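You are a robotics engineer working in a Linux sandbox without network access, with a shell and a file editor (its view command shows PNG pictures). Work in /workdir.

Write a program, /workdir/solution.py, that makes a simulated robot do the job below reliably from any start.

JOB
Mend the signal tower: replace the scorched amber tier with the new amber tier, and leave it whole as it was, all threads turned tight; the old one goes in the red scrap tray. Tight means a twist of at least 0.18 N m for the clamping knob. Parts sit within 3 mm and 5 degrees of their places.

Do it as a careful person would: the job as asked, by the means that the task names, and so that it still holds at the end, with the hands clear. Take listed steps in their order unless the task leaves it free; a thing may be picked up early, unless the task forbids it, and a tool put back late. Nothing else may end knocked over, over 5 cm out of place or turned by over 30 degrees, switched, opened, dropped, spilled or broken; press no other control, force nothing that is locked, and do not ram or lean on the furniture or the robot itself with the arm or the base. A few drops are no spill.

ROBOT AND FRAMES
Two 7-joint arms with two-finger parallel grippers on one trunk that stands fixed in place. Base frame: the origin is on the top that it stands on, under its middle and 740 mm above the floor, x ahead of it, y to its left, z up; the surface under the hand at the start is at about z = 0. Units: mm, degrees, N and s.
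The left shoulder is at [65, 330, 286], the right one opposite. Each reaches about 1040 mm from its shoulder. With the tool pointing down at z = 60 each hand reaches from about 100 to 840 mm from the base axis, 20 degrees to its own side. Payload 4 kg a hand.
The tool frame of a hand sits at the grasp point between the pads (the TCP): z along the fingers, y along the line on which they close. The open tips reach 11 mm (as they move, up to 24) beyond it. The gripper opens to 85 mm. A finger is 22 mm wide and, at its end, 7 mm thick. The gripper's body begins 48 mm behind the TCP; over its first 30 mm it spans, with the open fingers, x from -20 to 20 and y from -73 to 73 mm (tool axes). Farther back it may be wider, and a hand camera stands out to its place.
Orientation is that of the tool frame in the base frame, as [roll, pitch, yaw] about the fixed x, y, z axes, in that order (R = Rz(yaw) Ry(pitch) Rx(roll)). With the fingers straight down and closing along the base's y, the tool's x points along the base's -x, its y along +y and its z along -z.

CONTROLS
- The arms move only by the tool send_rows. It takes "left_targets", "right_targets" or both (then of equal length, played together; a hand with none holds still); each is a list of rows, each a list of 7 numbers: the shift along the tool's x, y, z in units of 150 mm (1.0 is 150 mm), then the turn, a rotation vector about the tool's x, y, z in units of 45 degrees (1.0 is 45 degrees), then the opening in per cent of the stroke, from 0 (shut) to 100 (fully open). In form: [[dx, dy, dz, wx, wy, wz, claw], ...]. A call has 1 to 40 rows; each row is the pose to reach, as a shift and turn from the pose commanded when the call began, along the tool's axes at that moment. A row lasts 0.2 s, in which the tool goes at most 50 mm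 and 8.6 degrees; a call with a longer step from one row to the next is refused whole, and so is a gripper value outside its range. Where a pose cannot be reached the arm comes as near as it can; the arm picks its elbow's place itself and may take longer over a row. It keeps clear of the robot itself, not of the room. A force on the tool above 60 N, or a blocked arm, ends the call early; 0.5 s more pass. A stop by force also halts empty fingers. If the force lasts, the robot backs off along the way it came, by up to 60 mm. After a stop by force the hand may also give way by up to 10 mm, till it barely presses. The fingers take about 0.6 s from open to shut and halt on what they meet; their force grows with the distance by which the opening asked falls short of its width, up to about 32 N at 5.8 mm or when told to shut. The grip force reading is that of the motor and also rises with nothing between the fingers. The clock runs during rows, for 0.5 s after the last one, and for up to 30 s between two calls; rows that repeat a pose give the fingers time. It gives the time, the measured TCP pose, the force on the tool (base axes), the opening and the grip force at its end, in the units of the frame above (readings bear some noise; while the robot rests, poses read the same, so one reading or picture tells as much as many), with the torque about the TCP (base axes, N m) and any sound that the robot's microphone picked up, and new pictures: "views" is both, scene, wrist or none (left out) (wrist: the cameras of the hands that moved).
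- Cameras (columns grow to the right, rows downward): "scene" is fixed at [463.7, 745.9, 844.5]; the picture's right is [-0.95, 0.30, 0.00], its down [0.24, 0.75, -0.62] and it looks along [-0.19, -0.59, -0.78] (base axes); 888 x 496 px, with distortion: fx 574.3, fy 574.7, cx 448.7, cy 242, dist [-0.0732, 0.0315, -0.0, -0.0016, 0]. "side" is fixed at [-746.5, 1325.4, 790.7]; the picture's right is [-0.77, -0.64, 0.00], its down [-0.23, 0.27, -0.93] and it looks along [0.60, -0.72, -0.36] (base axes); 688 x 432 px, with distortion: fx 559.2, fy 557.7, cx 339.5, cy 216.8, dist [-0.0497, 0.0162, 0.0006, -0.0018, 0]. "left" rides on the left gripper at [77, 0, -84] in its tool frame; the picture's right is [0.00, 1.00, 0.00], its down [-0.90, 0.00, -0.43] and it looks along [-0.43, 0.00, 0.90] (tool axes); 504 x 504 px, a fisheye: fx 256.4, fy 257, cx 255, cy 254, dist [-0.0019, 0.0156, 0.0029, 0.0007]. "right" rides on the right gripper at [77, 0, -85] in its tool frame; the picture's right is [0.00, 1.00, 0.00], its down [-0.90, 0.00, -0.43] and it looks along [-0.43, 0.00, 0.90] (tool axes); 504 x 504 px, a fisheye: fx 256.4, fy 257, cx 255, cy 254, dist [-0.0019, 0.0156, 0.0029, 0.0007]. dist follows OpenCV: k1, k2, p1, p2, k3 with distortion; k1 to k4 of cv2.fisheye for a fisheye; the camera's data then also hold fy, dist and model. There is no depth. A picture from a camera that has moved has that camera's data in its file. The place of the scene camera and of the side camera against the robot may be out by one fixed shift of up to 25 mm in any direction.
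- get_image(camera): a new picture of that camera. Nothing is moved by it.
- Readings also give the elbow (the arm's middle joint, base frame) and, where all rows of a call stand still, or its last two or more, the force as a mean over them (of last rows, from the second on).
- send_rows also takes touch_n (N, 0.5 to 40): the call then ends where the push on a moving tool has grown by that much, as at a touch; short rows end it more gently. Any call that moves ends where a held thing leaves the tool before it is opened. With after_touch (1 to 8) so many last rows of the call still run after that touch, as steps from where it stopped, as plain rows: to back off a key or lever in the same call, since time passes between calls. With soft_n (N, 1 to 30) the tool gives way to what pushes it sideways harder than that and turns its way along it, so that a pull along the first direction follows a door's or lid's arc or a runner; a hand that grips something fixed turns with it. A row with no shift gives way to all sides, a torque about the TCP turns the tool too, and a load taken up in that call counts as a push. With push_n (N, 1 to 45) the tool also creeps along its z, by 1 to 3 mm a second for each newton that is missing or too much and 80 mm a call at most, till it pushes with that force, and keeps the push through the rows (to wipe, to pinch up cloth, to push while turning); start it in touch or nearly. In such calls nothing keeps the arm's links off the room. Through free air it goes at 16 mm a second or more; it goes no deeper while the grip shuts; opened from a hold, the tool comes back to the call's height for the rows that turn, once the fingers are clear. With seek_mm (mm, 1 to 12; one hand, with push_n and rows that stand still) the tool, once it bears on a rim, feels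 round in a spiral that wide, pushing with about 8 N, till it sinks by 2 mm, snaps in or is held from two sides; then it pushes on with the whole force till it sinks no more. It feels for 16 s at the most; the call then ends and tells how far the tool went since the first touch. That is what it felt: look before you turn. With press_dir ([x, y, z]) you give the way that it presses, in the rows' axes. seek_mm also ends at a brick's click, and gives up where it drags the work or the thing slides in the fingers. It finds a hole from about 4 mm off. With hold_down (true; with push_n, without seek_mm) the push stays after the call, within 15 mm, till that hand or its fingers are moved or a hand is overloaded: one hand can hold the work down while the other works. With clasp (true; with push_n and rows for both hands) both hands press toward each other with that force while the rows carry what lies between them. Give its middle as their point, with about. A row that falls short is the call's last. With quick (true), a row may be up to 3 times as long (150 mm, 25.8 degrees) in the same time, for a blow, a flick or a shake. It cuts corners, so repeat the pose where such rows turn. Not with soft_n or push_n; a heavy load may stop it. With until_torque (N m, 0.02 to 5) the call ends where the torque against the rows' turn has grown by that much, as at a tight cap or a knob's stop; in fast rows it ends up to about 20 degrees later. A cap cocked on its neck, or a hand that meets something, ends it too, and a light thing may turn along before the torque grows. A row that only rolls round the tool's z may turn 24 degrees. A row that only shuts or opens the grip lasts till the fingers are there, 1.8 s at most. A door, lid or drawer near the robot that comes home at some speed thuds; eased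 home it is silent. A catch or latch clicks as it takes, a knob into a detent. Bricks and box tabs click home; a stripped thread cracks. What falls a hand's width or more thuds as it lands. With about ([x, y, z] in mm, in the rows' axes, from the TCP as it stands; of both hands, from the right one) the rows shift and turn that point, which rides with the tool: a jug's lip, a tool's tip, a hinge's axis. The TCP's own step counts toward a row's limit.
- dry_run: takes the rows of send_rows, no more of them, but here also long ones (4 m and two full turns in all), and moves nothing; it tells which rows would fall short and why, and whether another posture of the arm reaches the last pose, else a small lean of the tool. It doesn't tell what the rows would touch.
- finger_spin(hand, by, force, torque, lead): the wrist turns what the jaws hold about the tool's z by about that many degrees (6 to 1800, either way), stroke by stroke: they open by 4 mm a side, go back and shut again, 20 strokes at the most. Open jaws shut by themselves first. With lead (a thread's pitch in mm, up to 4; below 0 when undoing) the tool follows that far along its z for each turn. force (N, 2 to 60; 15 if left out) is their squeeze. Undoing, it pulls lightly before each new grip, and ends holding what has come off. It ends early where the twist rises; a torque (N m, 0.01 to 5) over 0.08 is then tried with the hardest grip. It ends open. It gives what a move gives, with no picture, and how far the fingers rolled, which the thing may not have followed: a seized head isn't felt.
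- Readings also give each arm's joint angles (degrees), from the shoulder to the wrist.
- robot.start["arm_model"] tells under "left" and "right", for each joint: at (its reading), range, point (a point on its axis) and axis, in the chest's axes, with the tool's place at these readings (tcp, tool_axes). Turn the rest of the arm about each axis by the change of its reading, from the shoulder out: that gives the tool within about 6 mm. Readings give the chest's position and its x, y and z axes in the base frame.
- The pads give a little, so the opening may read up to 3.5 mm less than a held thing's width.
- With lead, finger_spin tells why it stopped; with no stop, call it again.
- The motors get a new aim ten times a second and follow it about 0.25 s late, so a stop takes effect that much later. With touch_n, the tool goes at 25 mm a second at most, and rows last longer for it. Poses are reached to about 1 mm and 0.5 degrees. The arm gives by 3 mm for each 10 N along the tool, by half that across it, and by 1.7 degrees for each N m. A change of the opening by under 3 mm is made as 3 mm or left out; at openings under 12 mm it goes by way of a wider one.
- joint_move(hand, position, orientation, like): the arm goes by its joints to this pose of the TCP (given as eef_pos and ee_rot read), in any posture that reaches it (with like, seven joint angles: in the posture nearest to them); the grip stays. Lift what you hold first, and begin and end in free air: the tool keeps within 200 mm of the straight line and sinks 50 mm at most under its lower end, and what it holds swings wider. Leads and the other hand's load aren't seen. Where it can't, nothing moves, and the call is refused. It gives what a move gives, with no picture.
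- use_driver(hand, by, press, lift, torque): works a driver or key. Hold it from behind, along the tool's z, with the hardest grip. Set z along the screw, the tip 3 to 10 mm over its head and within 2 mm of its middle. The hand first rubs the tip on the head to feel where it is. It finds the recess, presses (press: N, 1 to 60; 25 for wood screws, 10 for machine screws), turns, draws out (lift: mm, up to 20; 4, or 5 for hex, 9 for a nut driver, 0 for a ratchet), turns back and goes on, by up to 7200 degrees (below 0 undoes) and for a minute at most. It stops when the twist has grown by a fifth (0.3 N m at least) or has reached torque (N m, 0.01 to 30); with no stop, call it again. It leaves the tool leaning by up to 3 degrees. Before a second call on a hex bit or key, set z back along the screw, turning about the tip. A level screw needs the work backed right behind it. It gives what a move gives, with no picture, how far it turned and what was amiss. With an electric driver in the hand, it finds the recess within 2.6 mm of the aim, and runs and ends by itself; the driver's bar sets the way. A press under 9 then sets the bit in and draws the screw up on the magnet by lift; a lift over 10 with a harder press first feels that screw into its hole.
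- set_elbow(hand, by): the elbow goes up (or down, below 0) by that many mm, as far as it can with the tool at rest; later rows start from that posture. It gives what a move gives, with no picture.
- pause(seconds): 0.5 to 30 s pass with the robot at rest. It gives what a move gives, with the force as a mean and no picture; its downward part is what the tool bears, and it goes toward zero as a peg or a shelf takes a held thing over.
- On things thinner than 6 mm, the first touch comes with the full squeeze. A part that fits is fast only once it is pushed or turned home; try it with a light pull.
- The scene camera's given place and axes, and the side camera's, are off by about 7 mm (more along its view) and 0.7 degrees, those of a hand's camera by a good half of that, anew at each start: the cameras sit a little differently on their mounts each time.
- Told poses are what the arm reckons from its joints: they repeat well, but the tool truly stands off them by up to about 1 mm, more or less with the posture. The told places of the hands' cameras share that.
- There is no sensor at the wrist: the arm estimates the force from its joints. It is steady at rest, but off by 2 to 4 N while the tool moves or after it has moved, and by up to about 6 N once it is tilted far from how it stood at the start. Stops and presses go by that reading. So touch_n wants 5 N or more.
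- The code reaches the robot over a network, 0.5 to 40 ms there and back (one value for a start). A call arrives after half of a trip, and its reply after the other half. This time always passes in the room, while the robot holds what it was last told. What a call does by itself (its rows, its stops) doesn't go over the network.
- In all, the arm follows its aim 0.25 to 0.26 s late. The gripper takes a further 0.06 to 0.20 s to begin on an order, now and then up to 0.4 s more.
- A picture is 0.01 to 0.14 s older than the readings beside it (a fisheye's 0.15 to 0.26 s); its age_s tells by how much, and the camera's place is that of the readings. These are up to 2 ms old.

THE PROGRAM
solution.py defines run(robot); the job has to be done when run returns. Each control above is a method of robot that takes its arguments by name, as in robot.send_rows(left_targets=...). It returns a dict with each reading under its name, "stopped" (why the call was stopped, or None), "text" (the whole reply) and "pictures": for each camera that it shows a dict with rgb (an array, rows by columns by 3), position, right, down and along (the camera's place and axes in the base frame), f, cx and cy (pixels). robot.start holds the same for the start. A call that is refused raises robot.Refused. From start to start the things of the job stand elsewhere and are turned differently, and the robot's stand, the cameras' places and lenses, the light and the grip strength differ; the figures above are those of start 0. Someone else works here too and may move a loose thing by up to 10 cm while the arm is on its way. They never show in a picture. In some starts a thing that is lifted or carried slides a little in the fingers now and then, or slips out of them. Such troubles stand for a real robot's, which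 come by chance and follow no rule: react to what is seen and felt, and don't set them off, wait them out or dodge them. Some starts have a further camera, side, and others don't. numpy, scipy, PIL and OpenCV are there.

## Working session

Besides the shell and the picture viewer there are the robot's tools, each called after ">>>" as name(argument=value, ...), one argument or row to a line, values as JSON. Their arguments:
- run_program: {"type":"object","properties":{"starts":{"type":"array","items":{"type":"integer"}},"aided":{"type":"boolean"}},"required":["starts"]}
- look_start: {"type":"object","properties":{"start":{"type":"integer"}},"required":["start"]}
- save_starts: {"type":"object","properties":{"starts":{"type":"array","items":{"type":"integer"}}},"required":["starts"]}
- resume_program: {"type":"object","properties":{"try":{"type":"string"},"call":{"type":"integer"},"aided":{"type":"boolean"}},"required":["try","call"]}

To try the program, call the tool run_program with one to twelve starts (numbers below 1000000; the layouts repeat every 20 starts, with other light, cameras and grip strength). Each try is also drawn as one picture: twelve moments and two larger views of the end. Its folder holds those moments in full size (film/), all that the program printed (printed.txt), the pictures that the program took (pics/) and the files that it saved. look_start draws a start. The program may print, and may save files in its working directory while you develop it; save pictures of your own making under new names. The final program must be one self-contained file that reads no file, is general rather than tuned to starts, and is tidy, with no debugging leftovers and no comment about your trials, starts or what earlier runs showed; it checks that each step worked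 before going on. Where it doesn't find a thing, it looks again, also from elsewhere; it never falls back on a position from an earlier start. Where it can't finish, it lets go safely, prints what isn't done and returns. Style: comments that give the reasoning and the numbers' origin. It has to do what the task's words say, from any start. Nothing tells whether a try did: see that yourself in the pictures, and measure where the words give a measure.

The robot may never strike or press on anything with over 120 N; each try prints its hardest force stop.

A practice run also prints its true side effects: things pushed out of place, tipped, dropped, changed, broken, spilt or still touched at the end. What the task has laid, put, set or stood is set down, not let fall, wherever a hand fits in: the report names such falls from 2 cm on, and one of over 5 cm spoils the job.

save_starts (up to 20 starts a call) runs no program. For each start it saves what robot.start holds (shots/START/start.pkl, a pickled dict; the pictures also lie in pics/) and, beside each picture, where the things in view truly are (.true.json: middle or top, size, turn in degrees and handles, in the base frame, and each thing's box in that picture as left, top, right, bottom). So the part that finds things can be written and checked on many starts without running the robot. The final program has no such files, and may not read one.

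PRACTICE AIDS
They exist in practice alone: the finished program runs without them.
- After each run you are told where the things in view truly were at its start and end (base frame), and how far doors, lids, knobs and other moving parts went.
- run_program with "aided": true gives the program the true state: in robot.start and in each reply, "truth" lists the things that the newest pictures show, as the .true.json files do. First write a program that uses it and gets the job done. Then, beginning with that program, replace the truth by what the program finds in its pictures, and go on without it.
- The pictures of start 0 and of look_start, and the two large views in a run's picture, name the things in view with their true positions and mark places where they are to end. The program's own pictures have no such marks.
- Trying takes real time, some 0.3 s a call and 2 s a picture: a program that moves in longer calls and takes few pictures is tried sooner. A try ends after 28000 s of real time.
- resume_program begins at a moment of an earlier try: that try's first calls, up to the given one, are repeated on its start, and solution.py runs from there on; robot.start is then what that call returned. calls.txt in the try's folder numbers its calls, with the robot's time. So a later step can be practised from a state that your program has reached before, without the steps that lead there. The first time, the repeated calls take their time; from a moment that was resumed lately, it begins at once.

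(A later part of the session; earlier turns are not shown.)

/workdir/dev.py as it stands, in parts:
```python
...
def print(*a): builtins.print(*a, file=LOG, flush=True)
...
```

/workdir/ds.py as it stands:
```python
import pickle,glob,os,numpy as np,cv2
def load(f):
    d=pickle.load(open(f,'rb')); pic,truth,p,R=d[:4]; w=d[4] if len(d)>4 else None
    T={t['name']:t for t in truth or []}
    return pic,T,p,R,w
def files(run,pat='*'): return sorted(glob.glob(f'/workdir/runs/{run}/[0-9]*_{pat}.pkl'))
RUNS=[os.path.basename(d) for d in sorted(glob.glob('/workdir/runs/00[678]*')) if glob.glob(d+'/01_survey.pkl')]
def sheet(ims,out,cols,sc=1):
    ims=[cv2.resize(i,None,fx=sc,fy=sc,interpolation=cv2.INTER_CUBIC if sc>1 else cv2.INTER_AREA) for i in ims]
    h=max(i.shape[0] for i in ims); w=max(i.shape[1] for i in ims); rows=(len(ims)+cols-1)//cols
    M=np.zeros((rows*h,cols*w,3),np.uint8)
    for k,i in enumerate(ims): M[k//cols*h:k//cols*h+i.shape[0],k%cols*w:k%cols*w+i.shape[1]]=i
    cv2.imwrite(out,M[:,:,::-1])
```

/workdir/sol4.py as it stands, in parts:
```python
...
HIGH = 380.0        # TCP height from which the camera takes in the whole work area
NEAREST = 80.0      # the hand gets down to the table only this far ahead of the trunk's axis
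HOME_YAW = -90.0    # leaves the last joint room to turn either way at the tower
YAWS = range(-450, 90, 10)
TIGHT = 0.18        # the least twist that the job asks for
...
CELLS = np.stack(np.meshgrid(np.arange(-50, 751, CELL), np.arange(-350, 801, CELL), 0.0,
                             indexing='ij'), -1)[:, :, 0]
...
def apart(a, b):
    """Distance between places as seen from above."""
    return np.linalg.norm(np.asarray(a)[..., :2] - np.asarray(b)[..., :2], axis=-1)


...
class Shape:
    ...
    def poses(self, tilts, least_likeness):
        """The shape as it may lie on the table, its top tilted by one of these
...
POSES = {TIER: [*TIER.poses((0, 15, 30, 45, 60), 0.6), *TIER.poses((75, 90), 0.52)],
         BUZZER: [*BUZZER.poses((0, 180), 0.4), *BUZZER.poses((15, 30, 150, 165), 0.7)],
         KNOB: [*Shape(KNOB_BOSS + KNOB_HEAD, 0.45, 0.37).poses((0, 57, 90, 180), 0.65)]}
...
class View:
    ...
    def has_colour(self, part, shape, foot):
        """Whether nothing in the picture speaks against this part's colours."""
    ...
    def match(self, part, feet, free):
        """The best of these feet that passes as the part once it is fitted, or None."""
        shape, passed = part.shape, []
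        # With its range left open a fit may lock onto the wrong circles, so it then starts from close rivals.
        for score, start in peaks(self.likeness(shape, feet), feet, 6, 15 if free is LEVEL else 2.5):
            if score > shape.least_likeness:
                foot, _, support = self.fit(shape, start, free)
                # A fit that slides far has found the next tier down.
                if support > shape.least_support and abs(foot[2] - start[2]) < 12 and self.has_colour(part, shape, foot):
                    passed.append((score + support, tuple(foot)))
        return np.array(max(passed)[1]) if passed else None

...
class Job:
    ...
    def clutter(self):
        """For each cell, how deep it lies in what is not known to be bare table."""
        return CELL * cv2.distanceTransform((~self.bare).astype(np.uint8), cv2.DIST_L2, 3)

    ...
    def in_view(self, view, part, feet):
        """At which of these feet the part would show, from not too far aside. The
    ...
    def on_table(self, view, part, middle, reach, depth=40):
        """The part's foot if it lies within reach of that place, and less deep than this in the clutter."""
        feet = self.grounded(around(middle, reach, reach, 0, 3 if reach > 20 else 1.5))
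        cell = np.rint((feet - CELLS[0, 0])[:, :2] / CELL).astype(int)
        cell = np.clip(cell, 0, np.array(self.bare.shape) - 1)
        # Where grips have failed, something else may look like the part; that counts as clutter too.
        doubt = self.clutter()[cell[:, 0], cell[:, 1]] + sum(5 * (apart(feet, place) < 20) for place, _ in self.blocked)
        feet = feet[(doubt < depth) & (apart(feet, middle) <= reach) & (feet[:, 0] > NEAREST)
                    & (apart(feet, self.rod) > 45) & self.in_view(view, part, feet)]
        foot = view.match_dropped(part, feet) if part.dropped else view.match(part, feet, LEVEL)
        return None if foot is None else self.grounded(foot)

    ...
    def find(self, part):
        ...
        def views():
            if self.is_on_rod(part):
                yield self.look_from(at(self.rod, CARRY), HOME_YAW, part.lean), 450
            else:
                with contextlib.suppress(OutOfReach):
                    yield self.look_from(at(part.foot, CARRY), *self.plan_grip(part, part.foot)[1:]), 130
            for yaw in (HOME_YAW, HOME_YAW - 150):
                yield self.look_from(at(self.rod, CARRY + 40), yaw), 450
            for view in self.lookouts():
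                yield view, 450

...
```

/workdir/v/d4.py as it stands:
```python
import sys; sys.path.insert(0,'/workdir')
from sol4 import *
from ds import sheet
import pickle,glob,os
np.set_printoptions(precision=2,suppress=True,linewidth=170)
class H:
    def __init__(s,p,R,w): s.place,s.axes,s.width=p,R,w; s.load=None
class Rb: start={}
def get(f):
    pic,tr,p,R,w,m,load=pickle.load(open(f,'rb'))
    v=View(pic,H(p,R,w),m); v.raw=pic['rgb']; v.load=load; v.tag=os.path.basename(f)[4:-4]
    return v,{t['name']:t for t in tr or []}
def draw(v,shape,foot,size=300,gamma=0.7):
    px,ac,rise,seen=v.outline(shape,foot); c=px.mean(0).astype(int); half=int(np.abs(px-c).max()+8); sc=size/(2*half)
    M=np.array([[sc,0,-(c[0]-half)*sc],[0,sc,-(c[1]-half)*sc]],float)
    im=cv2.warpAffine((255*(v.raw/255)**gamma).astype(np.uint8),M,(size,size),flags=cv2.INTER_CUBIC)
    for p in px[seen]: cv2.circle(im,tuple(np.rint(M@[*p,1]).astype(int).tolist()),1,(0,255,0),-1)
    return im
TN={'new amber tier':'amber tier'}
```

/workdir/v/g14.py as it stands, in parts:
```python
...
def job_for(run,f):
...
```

```bash
cd /workdir; sed -n 830,1240p sol4.py
```

```text
                if foot is None:
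                    foot = self.on_table(view, part, part.foot, reach, depth)
                else:
                    part.pose = part.shape
                    if part is not self.knob:
                        self.calibrate(view, part, foot)
                if foot is not None:
                    part.foot = foot
                    return
        raise Unfinished(f'the {part.name} was not found')

    def in_hand(self, view=None):
        """The held part's foot and its tilt: it can slide between the pads and
        turn about the line on which they close."""
        view, part = view or self.look(), self.hand.load
        hinge = view.tool_axes[:, 1]
        last = view.tool + view.tool_axes @ self.held_at
        feet = last + around(np.zeros(3), 12, 1.5, 18, 1.5) @ [np.cross(hinge, UP), hinge, UP]
        # Shadow and the fingers can leave its range in doubt; then the least slide wins.
        scores = view.likeness(part.shape, feet) - 0.005 * np.linalg.norm(feet - last, axis=1)
        foot, tilt, _ = view.fit(part.shape, feet[scores.argmax()], ANY_WAY, hinge)
        self.held_at = (foot - view.tool) @ view.tool_axes
        return foot, tilt

    # ------------------------------------------------------------ planning

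    def heights(self, besides):
        """How high things stand on each cell. Unknown things are taken to rise
        steeply from their edges: the leaflet leans back, and cables are thin."""
        heights = np.minimum(3 * self.clutter(), 300)
        heights[apart(CELLS, self.rod) < PLATE_RADIUS] = 10
        heights[apart(CELLS, self.rod) < 36] = self.stack_top()
        heights[apart(CELLS, self.rod) < 8] = max(self.stack_top(), ROD_TIP)
        heights[np.abs(self.tray.outside(CELLS) + TRAY_WALL / 2) < TRAY_WALL] = TRAY_RIM
        for part in self.loose(besides):
            heights[apart(CELLS, part.foot) < part.shape.radius + 2] = part.foot[2] + part.pose.points[:, 2].max()
        return heights

    def clearest(self, part, choices):
        """Of these choices (cost, place, yaw, lean), the pose in reach that best
        keeps the hand clear of everything round the part, at little cost."""
        heights = self.heights(part)
        cells, heights = CELLS[heights > 0], heights[heights > 0]
        balls = hand_spheres(2 * part.shape.radius + 20)

        def merit(choice):
            cost, place, *grip = choice
            middles = place + balls[:, :3] @ attitude(*grip).T
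            near = apart(cells, middles.mean(0)) < 280
            gaps = np.hypot(apart(middles[:, None], cells[near]), np.maximum(middles[:, 2:] - heights[near], 0))
            clearance = (gaps - balls[:, 3:]).min(initial=20)
            failed = sum(apart(place, other) < 20 and np.abs(np.subtract(grip, pose)).max() < 25
                         for other, pose in self.blocked)
            return clearance + 3 * min(clearance, 0) - 50 * failed - cost - abs(grip[0] - HOME_YAW) / 30

        # The last joint's range allows most of one turn, counted from the arm's bearing.
        choices = [choice for choice in choices if -345 < choice[2] - bearing(choice[1]) < -5]
        for _, *pose in sorted(choices, key=merit, reverse=True):
            if self.hand.reaches(*pose):
                return pose
        raise OutOfReach('no grip is in reach')

    def plan_grip(self, part, foot, leans=None):
        """Place, yaw and lean for a grip on a part at this foot. A lean that does not suit the
        tower costs a second grip, so it is used only where the proper one is hemmed in or out of reach."""
        if part.pose.tilt:
            return self.plan_swing(part)
        leans = leans or (part.lean, 0.0 if part.lean else 30.0)
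        # A leaning fingertip dips lower.
        return self.clearest(part, [(25 * (lean != leans[0]), foot + max(part.hold, 25 * (lean != 0)) * UP, yaw, lean)
                                    for yaw in YAWS for lean in leans])

    def plan_swing(self, part):
        """A grip on a toppled part, at best one from which a swing stands it
        up. Any other at least gets it into the open."""
        pose = part.pose
        # Its middle goes 10 mm beyond the TCP, so that the fingertips stay off the table in the end too.
        place = part.foot + max(part.hold + 3, pose.middle[2] + 9) * UP
        yaws = YAWS if pose.tilt == 180 else pose.heading + np.arange(-900, 90, 90)
        return self.clearest(part, [(0.4 * part.best_swing(attitude(yaw, lean))[1],
                                     at(place - 10 * attitude(yaw, lean)[:, 2], place[2]), yaw, lean)
                                    for yaw in yaws for lean in (BACK_LEAN, 0.0, FORWARD_LEAN)])

    def room(self, besides):
        """For each cell, the distance to the nearest thing on the table."""
        free = (self.heights(besides) == 0) & (self.tray.outside(CELLS) > 0)
        return CELL * cv2.distanceTransform(free.astype(np.uint8), cv2.DIST_L2, 3)

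    def free_spot(self, part):
        """A spot near the tower with room for the open hand (75 mm to each side)."""
        room, span = self.room(part), apart(CELLS, SHOULDER)
        merit = np.minimum(room, 75) - 0.15 * apart(CELLS, self.rod) + 0.1 * np.minimum(span, 350)
        # An upright hand gets down to the table only from 290 mm off the shoulder.
        merit[(room < 40) | (span < 300) | (span > 600)] = -np.inf
        if merit.max() == -np.inf:
            raise Unfinished('there is no room to put the parts down')
        return CELLS.reshape(-1, 3)[merit.argmax()].copy()

    # ------------------------------------------------------------ handling

    def take(self, part):
        """Grip the part where it was found and lift it to carrying height."""
        self.hand.opening = 2 * part.shape.radius + 20
        if self.is_on_rod(part):
            self.reach_tower(part)
        else:
            self.reach_table(part)
        threaded = part is self.knob and self.is_on_rod(part)
        # A knob that stands high may only be resting on the rod's tip.
        free = (not threaded or part.foot[2] > part.seat + 4) and self.lift(part)
        if threaded and not free:
            self.unscrew()
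            free = self.lift(part)
        if not free:
            raise Trouble('it does not come away')
        self.blocked.clear()
        self.hand.rise()

    def lift(self, part):
        """Grip the part, and tell whether it comes away."""
        hand = self.hand
        hand.load, part.dropped = part, part.pose.tilt > 0
        self.held_at = -part.hold * UP @ hand.axes
        self.held_lean = part.best_swing(hand.axes)[0] if part.pose.tilt else hand.lean
        hand.grip(0)
        # By its rim or by its faces, the opening reads up to 3.5 mm less than its size, but hardly more.
        if hand.width > 2 * part.shape.radius + 2 or part.shape.height + 1.5 < hand.width < 2 * part.shape.radius - 5:
            self.blocked.append((part.foot, (hand.yaw, hand.lean)))
            hand.release()
            raise Trouble('the fingers met something else')
        if hand.is_held_fast():
            hand.release()
        return hand.load is part

    def reach_tower(self, part):
        hand = self.hand
        height = part.seat + part.hold
        hand.travel(at(self.rod, CARRY), HOME_YAW - 110 * (part is self.knob), part.lean)
        hand.go(at(self.rod, min(height + 40, CARRY)), step=25)
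        if hand.go(at(self.rod, height), step=5, touch_n=10):
            raise Trouble('the fingers met something on the way down')
        view = self.look()
        foot = self.on_rod(view, part)
        if foot is not None and (part is not self.knob or foot[2] < part.seat + 3):
            self.calibrate(view, part, foot)
        hand.go(at(self.rod, height))

    def reach_table(self, part):
        """Close in on a loose part, looking at each stage whether it is still there."""
        hand, pose = self.hand, part.pose
        place, yaw, lean = self.plan_grip(part, part.foot)
        hold = place - part.foot
        hand.travel(at(place, CARRY), yaw, lean)
        for above, slack in ((60, 10), (0, 4)):
            for _ in range(4):
                options = dict(step=25) if above else dict(step=5, touch_n=10)
                if hand.go(part.foot + hold + above * UP, **options):
                    self.blocked.append((part.foot, (yaw, lean)))
                    raise Trouble('the fingers met something on the way down')
                if part.dropped and not above:      # the fingers now hide too much to tell how it lies
                    return
                foot = self.on_table(self.look(), part, part.foot, 18)
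                if foot is None:
                    self.blocked.append((part.foot, (yaw, lean)))   # another side may show it better
                    raise Trouble('it is not seen where it was')
                moved, part.foot = apart(foot, part.foot), foot
                if moved > slack or part.tilt_against(pose.axes[2]) > 35:
                    raise Trouble('it has moved')
                if moved < 1.5:
                    break

    def unscrew(self):
        # The thread has a 1 mm pitch and about six turns; one call makes two.
        self.tight = False
        for _ in range(8):
            stopped = self.hand.spin(by=-1800, force=25, torque=0.6, lead=-1)
            # It ends shut only on what has come off; after any other stop, a pull will tell.
            if stopped or self.hand.width < 2 * KNOB.radius + 4:
                return
        raise Unfinished('the knob does not come off its thread')

    def bring(self, aim, within, view=None):
        """Bring the held part's foot that near to a place in free air, and lean
        the hand against any tilt beyond the few degrees that right themselves."""
        hand = self.hand
        for _ in range(4):
            foot, tilt = self.in_hand(view)
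            lean = self.held_lean = hand.lean - tilt * (abs(tilt) > 3.5)
            if apart(foot, aim) < within and abs(foot[2] - aim[2]) < 3 and lean == hand.lean:
                return
            hand.go(aim - attitude(hand.yaw, lean) @ self.held_at, lean=lean, step=25)
            view = None

    def lower(self, level):
        """Lower the held part until it bears on something, and give its foot then."""
        hand = self.hand
        foot = hand.place + hand.axes @ self.held_at
        # 10 mm too far, as the arm gives before the push is felt.
        if not hand.go(hand.place + (level - 10 - foot[2]) * UP, step=5, touch_n=8):
            raise Trouble('it did not come to bear on anything')
        foot = hand.place + hand.axes @ self.held_at
        # Stopped early, it has either met something or slid down in the fingers.
        return foot if foot[2] < level + 3 else self.in_hand()[0]

    def set_down(self, spot):
        """Stand the held part on a spot, letting go only once it bears on the surface."""
        hand, part = self.hand, self.hand.load
        part.foot = spot
        hand.travel(at(spot, CARRY), *self.plan_grip(part, spot, [self.held_lean])[1:])
        view = self.look()
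        self.take_stock(view)
        if any(apart(other.foot, spot) < other.shape.radius + 45 for other in self.loose()):
            raise Trouble('something has been put on its spot')
        # Go fast only to a height that clears any part, and the tray's rim.
        self.bring(at(spot, 55), 5, view)
        foot = self.lower(spot[2])
        if foot[2] > spot[2] + 5:
            raise Trouble('something is under it')
        part.foot = at(foot, spot[2])
        hand.release()

    def swing(self, part):
        """Set a toppled part down with the hand swung over. That takes it from its head to its
        side, or from there so near to upright that it settles on its foot. The wrist comes low,
        so the spot is chosen together with the yaw."""
        hand, room = self.hand, self.room(part)[::6, ::6]
        # Another swing may follow, which wants room all round and 390 mm from the shoulder.
        fit = (room > 50) & (np.abs(apart(CELLS[::6, ::6], SHOULDER) - 460) < 70)
        place, yaw, lean = self.clearest(part, [
            (0.02 * apart(spot, self.rod) - 0.15 * min(free, 130), at(spot, 22), yaw, self.held_lean)
            for spot, free in zip(CELLS[::6, ::6][fit], room[fit]) for yaw in YAWS[::2]])
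        part.foot = at(place, 0)
        hand.travel(at(place, CARRY), yaw, lean)
        hand.go(at(place, 100), step=25)
        if not hand.go(at(place, 5), step=5, touch_n=8):
            raise Trouble('it did not come to bear on anything')
        if hand.place[2] > 55:      # the largest part on its rim leaves the TCP at 42
            self.blocked.append((place, (yaw, lean)))
            raise Trouble('the hand met something on the way down')
        part.pose = part.shape
        hand.release()
        hand.rise()
        hand.straighten(place)      # a swing can leave the wrist turned inside out

    def park(self, part):
        if part.pose.tilt:
            self.swing(part)
        else:
            self.set_down(self.free_spot(part))

    def scrap(self, part):
        self.take_stock(self.look_from(at(self.rod, CARRY), HOME_YAW, self.held_lean))
        self.set_down(at(self.tray.middle, TRAY_FLOOR))

    def aims(self):
        """Bring the held part's bore 10 mm over the rod's tip, again and again. A
        bore finds the rod from 2 mm off, so further tries feel round it by that much."""
        hand, part = self.hand, self.hand.load
        part.foot = at(self.rod, part.seat)
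        hand.travel(at(self.rod, CARRY), HOME_YAW, self.held_lean)
        for offset in [np.zeros(3)] * 2 + list(2 * ring(5)):
            self.bring(at(self.rod + offset, ROD_TIP + 10), 0.6)
            if abs(hand.lean - part.lean) > part.leeway:
                return
            height = hand.place[2]
            yield
            hand.go(at(hand.place, height), step=10)

    def stack(self, part):
        for _ in self.aims():
            foot = self.lower(part.seat)
            if part.seat + 3 < foot[2] < ROD_TIP - 3:   # on the rod, so it only stuck on the way
                foot = self.lower(part.seat)
            if foot[2] < part.seat + 3:
                return self.hand.release()
        self.park(part)     # for a fresh grip

    def start_thread(self, knob):
        """Before the jaws open for a stroke, the thread has to hold the knob:
        turn it in under a light push, and try it with a pull."""
        hand = self.hand
        for _ in self.aims():
            self.lower(ROD_TIP - 1)
            hand.go(hand.place, HOME_YAW - 220, push_n=5)
            if hand.is_held_fast():
                return True
            hand.go(hand.place, HOME_YAW)
        return False

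    def snug(self):
        """Turn the knob on a little with the hardest grip, and tell whether it
        resists as a tight one does. Its twist grows by 0.1 N m in 7 degrees,
        and the pads slip near 0.6 N m, which spares the thread."""
        hand = self.hand
        hand.go(hand.place, HOME_YAW - 110)
        idle = hand.twist
        hand.grip(0)
        for _ in range(3):
            hand.go(hand.place, hand.yaw - 10)
            # Read at once: the pads relax within a second.
            if hand.twist - idle > TIGHT + TWIST_NOISE:
                print(f'The knob resists with {hand.twist - idle:.2f} N m.')
                return True
        return False

    def screw_on(self, knob):
        hand = self.hand
        if not self.start_thread(knob):
            return self.park(knob)      # for a fresh grip
        hand.go(hand.place - 1 * UP)
        hand.load = None
        turned = 0
        for _ in range(6):
            stopped = hand.spin(by=1800, force=20, torque=TIGHT + 2 * TWIST_NOISE, lead=1)
            turned += hand.reply['fingers rolled']
            if stopped and self.snug():
                # Over five turns are left; a twist that comes much sooner is a crossed thread.
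                self.tight = turned > 4 * 360
                break
        hand.release()

    # ------------------------------------------------------------ the steps

    def is_parked(self, part):
        return not self.is_on_rod(part) and self.tray.outside(part.foot) > 0

    def is_scrapped(self, part):
        return self.tray.outside(part.foot) < -part.shape.radius

    def is_seated(self, part):
        return self.is_on_rod(part) and part.foot[2] < part.seat + 5

    def is_tight(self, knob):
        return self.tight and self.is_seated(knob)

    def move(self, part, put, arrived):
        """Take the part and put it, until it is seen to have arrived."""
        for attempt in range(TRIES + 1):
            try:
                if not self.hand.load:
                    self.find(part)
                    # What has only fallen into place is set down properly, unless it eludes the fingers there.
                    if arrived(part) and (not part.dropped or attempt > TRIES - 4):
                        return
                if attempt < TRIES:
                    if not self.hand.load:
                        self.take(part)
                    (self.park if part.pose.tilt else put)(part)
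            except (Trouble, self.robot.Refused) as trouble:
                print(f'{part.name}: {trouble}')
                self.recover(isinstance(trouble, (OutOfReach, self.robot.Refused)))
        raise Unfinished(f'the {part.name} did not get to its place')

    def recover(self, straighten):
        hand = self.hand
        try:
            # Shut fingers may be on the rod, or on a part that is caught on it.
            if hand.opening == 0 and (not hand.load or hand.is_held_fast()):
                hand.release()
            with contextlib.suppress(OutOfReach):
                hand.rise()
            if straighten:
                hand.straighten(self.rod)
        except (Trouble, self.robot.Refused) as trouble:
            print(f'on the way up: {trouble}')

    def prepare(self):
        """Take the right hand out of the left one's way, and go to look."""
        right = Hand(self.robot, 'right')
        right.go((420, -200, 460), -30)
        right.go((330, -520, 450), -70)
        self.hand.note(right.reply)
        self.hand.straighten(LOOKOUTS[0])
        self.survey()

    def let_down(self, part):
        """Lower the held part onto whatever is under it, so that it does not fall."""
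        part.foot = self.lower(0)
        self.hand.release()

    def withdraw(self):
        """Set down what is still held, and take the hand up and clear."""
        for put in (self.park, self.park, self.let_down):
            try:
                if self.hand.load:
                    put(self.hand.load)
                return self.hand.rise(HIGH - 50)
            except (Trouble, Unfinished, self.robot.Refused) as trouble:
                print(f'while withdrawing: {trouble}')
                self.recover(True)


def run(robot):
    job = Job(robot)
    steps = [('take the knob off', job.knob, job.park, job.is_parked),
             ('take the buzzer off', job.buzzer, job.park, job.is_parked),
             ('take the red tier off', job.red, job.park, job.is_parked),
             ('put the scorched tier into the tray', job.old, job.scrap, job.is_scrapped),
             ('put the new amber tier on', job.new, job.stack, job.is_seated),
             ('put the red tier back', job.red, job.stack, job.is_seated),
             ('put the buzzer back', job.buzzer, job.stack, job.is_seated),
             ('screw the knob tight', job.knob, job.screw_on, job.is_tight)]
    try:
        job.prepare()
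        while steps:
            job.move(*steps[0][1:])
            steps.pop(0)
        print('The tower is mended, and the scorched tier is in the tray.')
    except (Unfinished, Trouble, robot.Refused) as reason:
        print(f'Stopped: {reason}. Not done: ' + '; '.join(step[0] for step in steps) + '.')
    job.withdraw()
```

```bash
cd /workdir; cat inj.py | head -120; cat v/g27.py | head -60; ls runs | tail -15
```

```text
# ======================= fault injection (dev only) =======================
import os, re
def drop(j):
    print('INJECT drop', j.hand.load.name, j.hand.place)
    j.robot.send_rows(left_targets=[[0] * 6 + [min(100, 100 * (j.hand.width + 8) / 85)]] * 4)
    j.hand.opening = min(85, j.hand.width + 8); j.hand.go(j.hand.place + 60 * UP); j.hand.grip(0)
# topple: (offset from the rod or None for a free spot, yaw, lean, z)
PLANS = {
 60402: {('drop', 'old', 0): (0, 118, 65)},
 60302: {('drop', 'old', 0): (0, 118, 65)},
 60512: {('drop', 'buzzer', 1): 'mid'},
 60518: {('drop', 'new', 0): 'mid', ('drop', 'knob', 1): 'lift'},
 60603: {('drop', 'knob', 0): 'mid', ('drop', 'red', 1): 'mid'},
 60604: {('drop', 'red', 0): 'mid', ('drop', 'buzzer', 1): 'mid'},
 60605: {('drop', 'buzzer', 0): 'mid', ('drop', 'new', 0): 'end'},
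 60606: {('drop', 'old', 0): (10, 95, 225), ('drop', 'knob', 1): 'mid'},
 60607: {('drop', 'old', 0): (0, 135, 225), ('drop', 'red', 1): 'end'},
 60608: {('drop', 'old', 0): (-5, 60, 225), ('drop', 'buzzer', 1): 'end'},
 60609: {('drop', 'knob', 0): 'end', ('drop', 'new', 0): 'mid'},
 60610: {('drop', 'red', 0): 'mid', ('drop', 'knob', 1): 'end'},
}
PLAN = {}
CNT = {}
def key(j, p): return [k for k in ('knob', 'buzzer', 'red', 'old', 'new') if getattr(j, k) is p][0]
_take = Job.take
def take(j, p):
    k = key(j, p); n = CNT[k] = CNT.get(k, -1) + 1
    t = PLAN.get(('tilt', k, n), 0); ST['drop'] = PLAN.get(('drop', k, n)); ST['job'] = j
    ST['aim'] = PLAN.get(('aim', k, 0), 0)
    p.lean += t
    try: _take(j, p)
    finally: p.lean -= t
    if t: print('INJECT tilt', k, t); j.hand.go(j.hand.place, lean=p.lean)
    if ('spot', k, n) in PLAN:
        print('INJECT spot'); j.set_down(j.rod + [*PLAN['spot', k, n], 0]); raise Trouble('injected')
    if ('topple', k, n) in PLAN:
        off, yaw, lean, z = PLAN['topple', k, n]
        spot = j.free_spot(p) if off is None else j.rod + [*off, 0]
        if z < 100:
            RM = j.room(p)
            spot, yaw, lean = j.clearest(p, [(abs(y - yaw) / 10 + np.linalg.norm(d) / 5, at(spot + d, z), y, lean) for y in YAWS for d in around(np.zeros(3), 60, 60, 0, 30) if RM[tuple(np.rint((spot + d - CELLS[0, 0])[:2] / CELL).astype(int))] > 36])
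            print('INJECT at', spot, yaw, lean)
        j.hand.travel(at(spot, CARRY), yaw, lean); j.hand.go(at(spot, z), step=25); p.foot = at(spot, 0) if apart(spot, j.rod) > 60 else p.foot; drop(j)
    if isinstance(ST['drop'], tuple):
        x, y, z = ST['drop']; ST['drop'] = None
        spot = getattr(j, x).foot + [y * 0.7, -y * 0.7, 0] if isinstance(x, str) else j.rod + [x, y, 0]
        spot, yaw, lean = j.clearest(p, [(0, at(spot, z), yy, j.held_lean) for yy in YAWS])
        j.hand.travel(at(spot, CARRY), yaw, lean); j.hand.go(at(spot, z), step=5, touch_n=8); p.foot = at(spot, 0); drop(j)
Job.take = take
_rise = Hand.rise
def rise(h, z=CARRY):
    if h.load and ST.get('drop') == 'lift':
        ST['drop'] = None; h.go(h.place + 18 * UP); drop(ST['job'])
    _rise(h, z)
Hand.rise = rise
_travel = Hand.travel
def travel(h, place, yaw, lean):
    if h.load and ST.get('drop') == 'mid':
        ST['drop'] = None; h.go((h.place + place) / 2); drop(ST['job'])
    _travel(h, place, yaw, lean)
    if h.load and ST.get('drop') == 'end':
        ST['drop'] = None; drop(ST['job'])
Hand.travel = travel
_bring = Job.bring
def bring(j, aim, within, view=None):
    if within < 1 and ST.get('aim'):
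        print('INJECT aim', ST['aim']); aim = aim + [ST['aim'], 0, 0]; ST['aim'] = 0; PLAN.pop(('aim', key(j, j.hand.load), 0))
    _bring(j, aim, within, view)
Job.bring = bring
_run2 = run
def run(robot):
    PLAN.update(PLANS.get(int(re.findall(r'start(\d+)', os.getcwd())[0]), {}))
    _run2(robot)
from d4 import *
import re,random
from multiprocessing import Pool
cv2.setNumThreads(1)
exec(open('g14.py').read().split('def job_for')[1].split('def one')[0].join(['def job_for','']))
FL=[q for q in POSES[BUZZER] if q.tilt%180==0]
def one(f):
    run=os.path.dirname(f); J,TR=job_for(run,f); v,tr=get(f); p=J.buzzer; t=TR['buzzer']
    if v.load or v.tool[2]<200: return
    got=[]
    v.match_dropped=lambda part,feet: got.extend(cands(v,part,feet,FL))
    p.dropped=True
    J.on_table(v,p,v.tool,450,10)
    c=t['centre']; vis=c[2]<12 and J.in_view(v,p,at(c,0))
    T=[g for g in got if apart(g[3:5],c)<10]; N=[g for g in got if apart(g[3:5],c)>=20 and g[1]>.4 and g[2]>.3]
    b=lambda G: None if not G else max(G,key=lambda g:g[1]+.4*g[2])
    return f[14:],vis,apart(v.eye,c),b(T),b(N)
if __name__=='__main__':
    F=sorted(glob.glob('/workdir/runs/04[123]*/*views.pkl')); random.seed(0); random.shuffle(F); F=F[:170]+glob.glob('/workdir/runs/043_start60512/045*')
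    with Pool(2) as Q: R=[r for r in Q.map(one,F,4) if r]
    V=[r for r in R if r[1]]; print(len(R),'visible',len(V),'found',sum(r[3] is not None for r in V))
    print('true scores',np.sort([r[3][1] for r in V if r[3]])); print('true sup',np.sort([r[3][2] for r in V if r[3]]))
    for r in R:
        if r[4]: print('false',r[0],np.array(r[4]))
042_start60517
042_start60518
042_start60519
043_start60302
043_start60402
043_start60512
043_start60518
043_start60603
043_start60604
043_start60605
043_start60606
043_start60607
043_start60608
043_start60609
043_start60610
```

```bash
cd /workdir; cat dev.py
```

```text
# ======================= dev hooks =======================
import pickle, builtins, time, traceback
LOG = open('log.txt', 'w')
def print(*a): builtins.print(*a, file=LOG, flush=True)
np.set_printoptions(precision=1, suppress=True, linewidth=200)
TR = {}; ST = dict(n=0, job=None)
TN = {'new amber tier': 'amber tier'}
def tf(part):
    t = TR.get(TN.get(part.name, part.name))
    if not t: return None, None
    return np.array([*t['centre'][:2], t['centre'][2] - t['size'][2] / 2]), t['tilt']
def cmp(part, foot):
    f, tilt = tf(part)
    if f is None: return f'{foot}'
    return f'{foot} err {None if foot is None else foot - f}' + (f' TILT {tilt}' if tilt > 1 else '') + (f' true {f}' if foot is None else '')
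def wrap(cls, name, after=None, before=None):
    old = getattr(cls, name)
    def new(self, *a, **k):
        if before: before(self, *a, **k)
        r = old(self, *a, **k)
        if after: after(self, r, *a, **k)
        return r
    setattr(cls, name, new)
def now(j): return f"[{j.hand.reply['time']:.0f}s #{ST['n']}]"
def _look(j, v):
    ST['n'] += 1; r = ST['img']
    for t in r.get('truth') or []: TR[t['name']] = t
    import inspect
    tag = [f.function for f in inspect.stack()[2:8] if f.function not in ('look_from', 'in_hand', 'new', 'bring')][0]
    pickle.dump((r['pictures']['left'], r.get('truth'), j.hand.place, j.hand.axes, j.hand.width, j.mount, j.hand.load and j.hand.load.name), open(f"{ST['n']:03d}_{tag}.pkl", 'wb'))
wrap(Job, 'look', _look)
wrap(Job, 'find_tower', lambda j, r: print(now(j), 'tower', j.rod, len(r)))
wrap(Job, 'calibrate', lambda j, r, v, p, f: print('   cal', p.name[:6], cmp(p, f), 'mount', np.round(j.mount, 2).tolist(), 'rod', j.rod[:2]))
def _survey(j, r):
    print(now(j), 'survey tray', j.tray.middle, j.tray.angle, 'new', cmp(j.new, j.new.foot))
    cv2.imwrite('map.png', cv2.resize(np.clip(255 - 3 * j.heights(None) - 40 * (j.heights(None) > 0), 0, 255).astype(np.uint8)[::-1, ::-1], None, fx=2, fy=2, interpolation=0))
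wrap(Job, 'survey', _survey)
wrap(Job, 'find', lambda j, r, p: print(now(j), 'found', p.name, cmp(p, p.foot), p.dropped and (p.pose.tilt, round(p.pose.heading))))
wrap(Job, 'plan_grip', lambda j, r, p, f, *a: print('   plan', p.name[:6], f, r))
wrap(Job, 'in_hand', lambda j, r, *a: print('   hand', now(j), cmp(j.hand.load, r[0]), 'rel', r[0] - j.hand.place, f'tilt {r[1]:.1f} lean {j.hand.lean:.0f}', 'w', j.hand.width))
wrap(Job, 'take', lambda j, r, p: print(now(j), 'took', p.name, j.hand.width, j.hand.reply['left_joint angles']))
wrap(Job, 'take_stock', lambda j, r, v: print('   stock', j.tray.middle[:2], [(p.name[:6], cmp(p, p.foot)) for p in j.loose() if tf(p)[0] is not None and apart(tf(p)[0], p.foot) > 3]))
wrap(Hand, 'spin', lambda h, r, **k: print('   spin', h.reply['time'], h.place, h.width, h.reply.get('fingers rolled'), r, h.yaw))
def _go(h, r, place, *a, **k):
    if r or 'push_n' in k: print('   go', k, 'to', place, 'at', h.place, 'F', h.reply['left_contact_force'], 'T', h.reply['left_torque'], (h.reply['stopped'] or '')[:50])
wrap(Hand, 'go', _go)
def _note(h, reply):
    if h.load and reply[h.side + '_gripper_width'] < 10: print('   LOST', h.load.name, 'from', h.place, 'at', reply['left_eef_pos'], reply['left_gripper_width'], reply['left_contact_force'], reply['text'][-300:].replace('\n', ' '))
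wrap(Hand, 'note', before=_note)
wrap(Job, 'swing', lambda j, r, p: print(now(j), 'swung', p.name, j.hand.pose()))
def _ot(j, r, v, p, m, reach, depth=40):
    if p.dropped: print('   dropped?', now(j), p.name[:6], reach, cmp(p, r), p.pose.tilt, round(p.pose.heading), TR.get(TN.get(p.name, p.name), {}).get('yaw', -90) + 90)
wrap(Job, 'on_table', _ot)
class Proxy:
    def __init__(s, robot): s._r = robot
    def __getattr__(s, k): return getattr(s._r, k)
    def get_image(s, **k):
        ST['img'] = s._r.get_image(**k); return ST['img']
_run = run
def run(robot):
    for t in robot.start.get('truth') or []: TR[t['name']] = t
    t0 = time.process_time()
    try: _run(Proxy(robot))
    except Exception: print(traceback.format_exc()); builtins.print('CRASH')
    print('cpu', time.process_time() - t0)
    L = open('log.txt').read().split('\n')
    builtins.print('\n'.join(l[:150] for l in L if l and not l.startswith((' ', '[', 'cpu')))[-600:])
```

```bash
cd /workdir; python3 - <<'E'
s=open('sol4.py').read()
def rep(a,b):
    global s
    assert s.count(a)==1,(a,s.count(a))
    s=s.replace(a,b)
rep("""NEAREST = 80.0      # the hand gets down to the table only this far ahead of the trunk's axis
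""","""NEAREST = 80.0      # the hand gets down to the table only this far ahead of the trunk's axis
FARTHEST = 620.0    # and only up to here without coming near the wall behind the table
""")
rep("""        feet = feet[(doubt < depth) & (apart(feet, middle) <= reach) & (feet[:, 0] > NEAREST)
                    & (apart(feet, self.rod) > 45) & self.in_view(view, part, feet)]
""","""        feet = feet[(doubt < depth) & (feet[:, 0] > NEAREST) & (feet[:, 0] < FARTHEST)
                    & (apart(feet, middle) <= reach) & (apart(feet, self.rod) > 45) & self.in_view(view, part, feet)]
""")
rep("""            clearance = (gaps - balls[:, 3:]).min(initial=20)
""","""            # What lies beyond the far edge of the map counts as a wall.
            gaps = np.c_[gaps, CELLS[-1, 0, 0] - middles[:, 0]]
            clearance = (gaps - balls[:, 3:]).min(initial=20)
""")
rep("BUZZER.poses((0, 180), 0.4)","BUZZER.poses((0, 180), 0.5)")
rep("for yaw in (HOME_YAW, HOME_YAW - 150):","for yaw in (HOME_YAW - 150, HOME_YAW):      # the fingers hide one side at a time")
open('sol4.py','w').write(s)
E
cat v/d4.py; cd v; timeout 550 python3 g27.py 2>&1 | tail -50
```

```text
import sys; sys.path.insert(0,'/workdir')
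from sol4 import *
from ds import sheet
import pickle,glob,os
np.set_printoptions(precision=2,suppress=True,linewidth=170)
class H:
    def __init__(s,p,R,w): s.place,s.axes,s.width=p,R,w; s.load=None
class Rb: start={}
def get(f):
    pic,tr,p,R,w,m,load=pickle.load(open(f,'rb'))
    v=View(pic,H(p,R,w),m); v.raw=pic['rgb']; v.load=load; v.tag=os.path.basename(f)[4:-4]
    return v,{t['name']:t for t in tr or []}
def draw(v,shape,foot,size=300,gamma=0.7):
    px,ac,rise,seen=v.outline(shape,foot); c=px.mean(0).astype(int); half=int(np.abs(px-c).max()+8); sc=size/(2*half)
    M=np.array([[sc,0,-(c[0]-half)*sc],[0,sc,-(c[1]-half)*sc]],float)
    im=cv2.warpAffine((255*(v.raw/255)**gamma).astype(np.uint8),M,(size,size),flags=cv2.INTER_CUBIC)
    for p in px[seen]: cv2.circle(im,tuple(np.rint(M@[*p,1]).astype(int).tolist()),1,(0,255,0),-1)
    return im
TN={'new amber tier':'amber tier'}
171 visible 64 found 63
true scores [0.69 0.69 0.72 0.72 0.73 0.73 0.74 0.74 0.74 0.75 0.76 0.76 0.76 0.77 0.77 0.77 0.78 0.78 0.79 0.79 0.79 0.79 0.79 0.8  0.8  0.8  0.8  0.8  0.8  0.8  0.81 0.81 0.81
 0.81 0.81 0.81 0.82 0.82 0.82 0.83 0.84 0.84 0.84 0.84 0.85 0.85 0.85 0.85 0.85 0.85 0.86 0.86 0.86 0.86 0.86 0.86 0.87 0.87 0.87 0.87 0.87 0.88 0.91]
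true sup [0.53 0.55 0.55 0.56 0.56 0.57 0.57 0.58 0.58 0.58 0.58 0.59 0.6  0.6  0.61 0.61 0.61 0.61 0.62 0.63 0.63 0.64 0.64 0.64 0.65 0.65 0.65 0.66 0.66 0.66 0.66 0.66 0.66
 0.67 0.67 0.67 0.68 0.68 0.68 0.69 0.69 0.69 0.69 0.7  0.7  0.7  0.71 0.71 0.72 0.72 0.72 0.73 0.73 0.73 0.73 0.74 0.74 0.74 0.74 0.75 0.75 0.79 0.82]
false 042_start60514/050_views.pkl [  0.     0.6    0.44 529.41 344.    58.  ]
false 042_start60511/040_views.pkl [  0.     0.43   0.38 522.26 258.43 111.  ]
false 042_start60511/014_views.pkl [  0.     0.46   0.34 443.47 159.53  63.  ]
false 043_start60518/029_views.pkl [  0.     0.49   0.32 483.18 502.62 108.  ]
false 043_start60518/057_views.pkl [180.     0.4    0.37  94.9  318.06  90.  ]
false 042_start60400/035_views.pkl [  0.     0.53   0.33 494.72 339.13 106.  ]
false 042_start60518/028_views.pkl [  0.     0.55   0.36 491.67 542.48  50.  ]
false 043_start60604/008_views.pkl [180.     0.45   0.31 497.72 334.86  79.  ]
false 041_start60400/012_views.pkl [  0.     0.47   0.38 343.8  204.29  39.  ]
false 041_start60404/058_views.pkl [180.     0.41   0.39  90.11 324.77  79.  ]
false 043_start60512/022_views.pkl [  0.     0.41   0.33 374.85 451.07  56.  ]
false 041_start60404/046_views.pkl [180.     0.42   0.36 394.38 148.56  76.  ]
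false 041_start60404/032_views.pkl [  0.     0.41   0.31 482.78 332.59  61.  ]
false 043_start60518/054_views.pkl [180.     0.41   0.33  94.57 318.48  90.  ]
false 043_start60607/012_views.pkl [   0.      0.47    0.37  223.39 -165.09   44.  ]
false 042_start60518/052_views.pkl [ 180.      0.58    0.36  450.06 -199.52   53.  ]
false 042_start60401/037_views.pkl [180.     0.4    0.4  395.42 200.16  76.  ]
false 043_start60604/017_views.pkl [180.     0.4    0.36 395.06 148.88  77.  ]
false 043_start60607/025_views.pkl [  0.     0.45   0.35 390.81 465.78  39.  ]
false 043_start60603/031_views.pkl [180.     0.48   0.36  92.5  321.79  61.  ]
false 041_start60404/064_views.pkl [180.     0.41   0.36  89.63 324.95  78.  ]
false 041_start60400/021_views.pkl [  0.     0.65   0.36  98.25 316.07  48.  ]
false 042_start60513/021_views.pkl [180.     0.49   0.45 105.26 329.68  76.  ]
```

```bash
cd /workdir; awk 'length>118{print FILENAME":"FNR": "length}' sol4.py; python3 -m pyflakes sol4.py 2>&1 | head; python3 - <<'E'
import re
s=open('/workdir/sol4.py').read()
for n in sorted(set(re.findall(r'def (\w+)',s)+re.findall(r'^([A-Z_]+)\b',s,re.M)+re.findall(r'self\.(\w+) ?(?:=|,)',s))):
    if len(re.findall(r'\b'+n+r'\b',s))<2: print('unused',n)
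E
grep -n -i -E "start [0-9]|trial|earlier run|seed|debug" sol4.py
```

```text
sol4.py:393: 121
sol4.py:797: 120
python3.13: No module named pyflakes
```

```bash
cd /workdir; python3 - <<'E'
s=open('sol4.py').read()
def rep(a,b):
    global s
    assert s.count(a)==1,(a,s.count(a))
    s=s.replace(a,b)
rep("""                if support > shape.least_support and abs(foot[2] - start[2]) < 12 and self.has_colour(part, shape, foot):
""","""                if (support > shape.least_support and abs(foot[2] - start[2]) < 12
                        and self.has_colour(part, shape, foot)):
""")
rep("""        doubt = self.clutter()[cell[:, 0], cell[:, 1]] + sum(5 * (apart(feet, place) < 20) for place, _ in self.blocked)
        feet = feet[(doubt < depth) & (feet[:, 0] > NEAREST) & (feet[:, 0] < FARTHEST)
                    & (apart(feet, middle) <= reach) & (apart(feet, self.rod) > 45) & self.in_view(view, part, feet)]
""","""        doubt = self.clutter()[tuple(cell.T)] + sum(5 * (apart(feet, place) < 20) for place, _ in self.blocked)
        feet = feet[(doubt < depth) & (feet[:, 0] > NEAREST) & (feet[:, 0] < FARTHEST)
                    & (apart(feet, middle) <= reach) & (apart(feet, self.rod) > 45)]
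        feet = feet[self.in_view(view, part, feet)]
""")
open('sol4.py','w').write(s)
s=open('inj.py').read()
i=s.index('PLANS = {'); j=s.index('PLAN = {}')
s=s[:i]+"""PLANS = {
 60512: {('drop', 'buzzer', 1): 'mid'},
 60700: {('drop', 'buzzer', 0): 'lift', ('drop', 'new', 0): 'mid'},
 60701: {('drop', 'knob', 0): 'mid', ('drop', 'buzzer', 1): 'lift'},
 60702: {('drop', 'red', 0): 'lift', ('drop', 'knob', 1): 'mid'},
 60711: {('drop', 'old', 0): 'lift', ('drop', 'buzzer', 1): 'mid'},
 60713: {('drop', 'buzzer', 0): 'mid', ('drop', 'red', 1): 'lift'},
 60714: {('drop', 'old', 0): 'mid', ('drop', 'knob', 1): 'lift'},
 60715: {('drop', 'red', 0): 'end', ('drop', 'new', 0): 'lift'},
 60716: {('drop', 'knob', 0): 'lift', ('drop', 'red', 1): 'mid'},
 60717: {('drop', 'buzzer', 0): 'end', ('drop', 'new', 0): 'mid'},
 60718: {('drop', 'old', 0): 'end', ('drop', 'buzzer', 1): 'mid'},
 60719: {('drop', 'red', 0): 'mid', ('drop', 'new', 0): 'mid'},
}
"""+s[j:]
open('inj.py','w').write(s)
E
cp sol4.py v/sol4_044.py; cat sol4.py dev.py inj.py > solution.py; python3 -c "import solution"; rm -f log.txt
cd v; python3 - <<'E'
from d4 import *
# empty-feet safety
f=sorted(glob.glob('/workdir/runs/043_start60512/0*views.pkl'))[0]
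v,tr=get(f)
exec(open('g14.py').read().split('def job_for')[1].split('def one')[0].join(['def job_for','']))
import re
J,TR=job_for('/workdir/runs/043_start60512',f)
for p in J.parts:
    for d in (False,True):
        p.dropped=d
        print(p.name,d,J.on_table(v,p,np.array([900.,0,0]),18), J.on_table(v,p,v.tool,450,10))
E
```

```text
clamping knob False None None
clamping knob True None None
buzzer False None None
buzzer True None None
red tier False None None
red tier True None None
scorched amber tier False None None
scorched amber tier True None None
new amber tier False None [277.87 355.12   0.  ]
new amber tier True None [277.72 354.95   0.  ]
```

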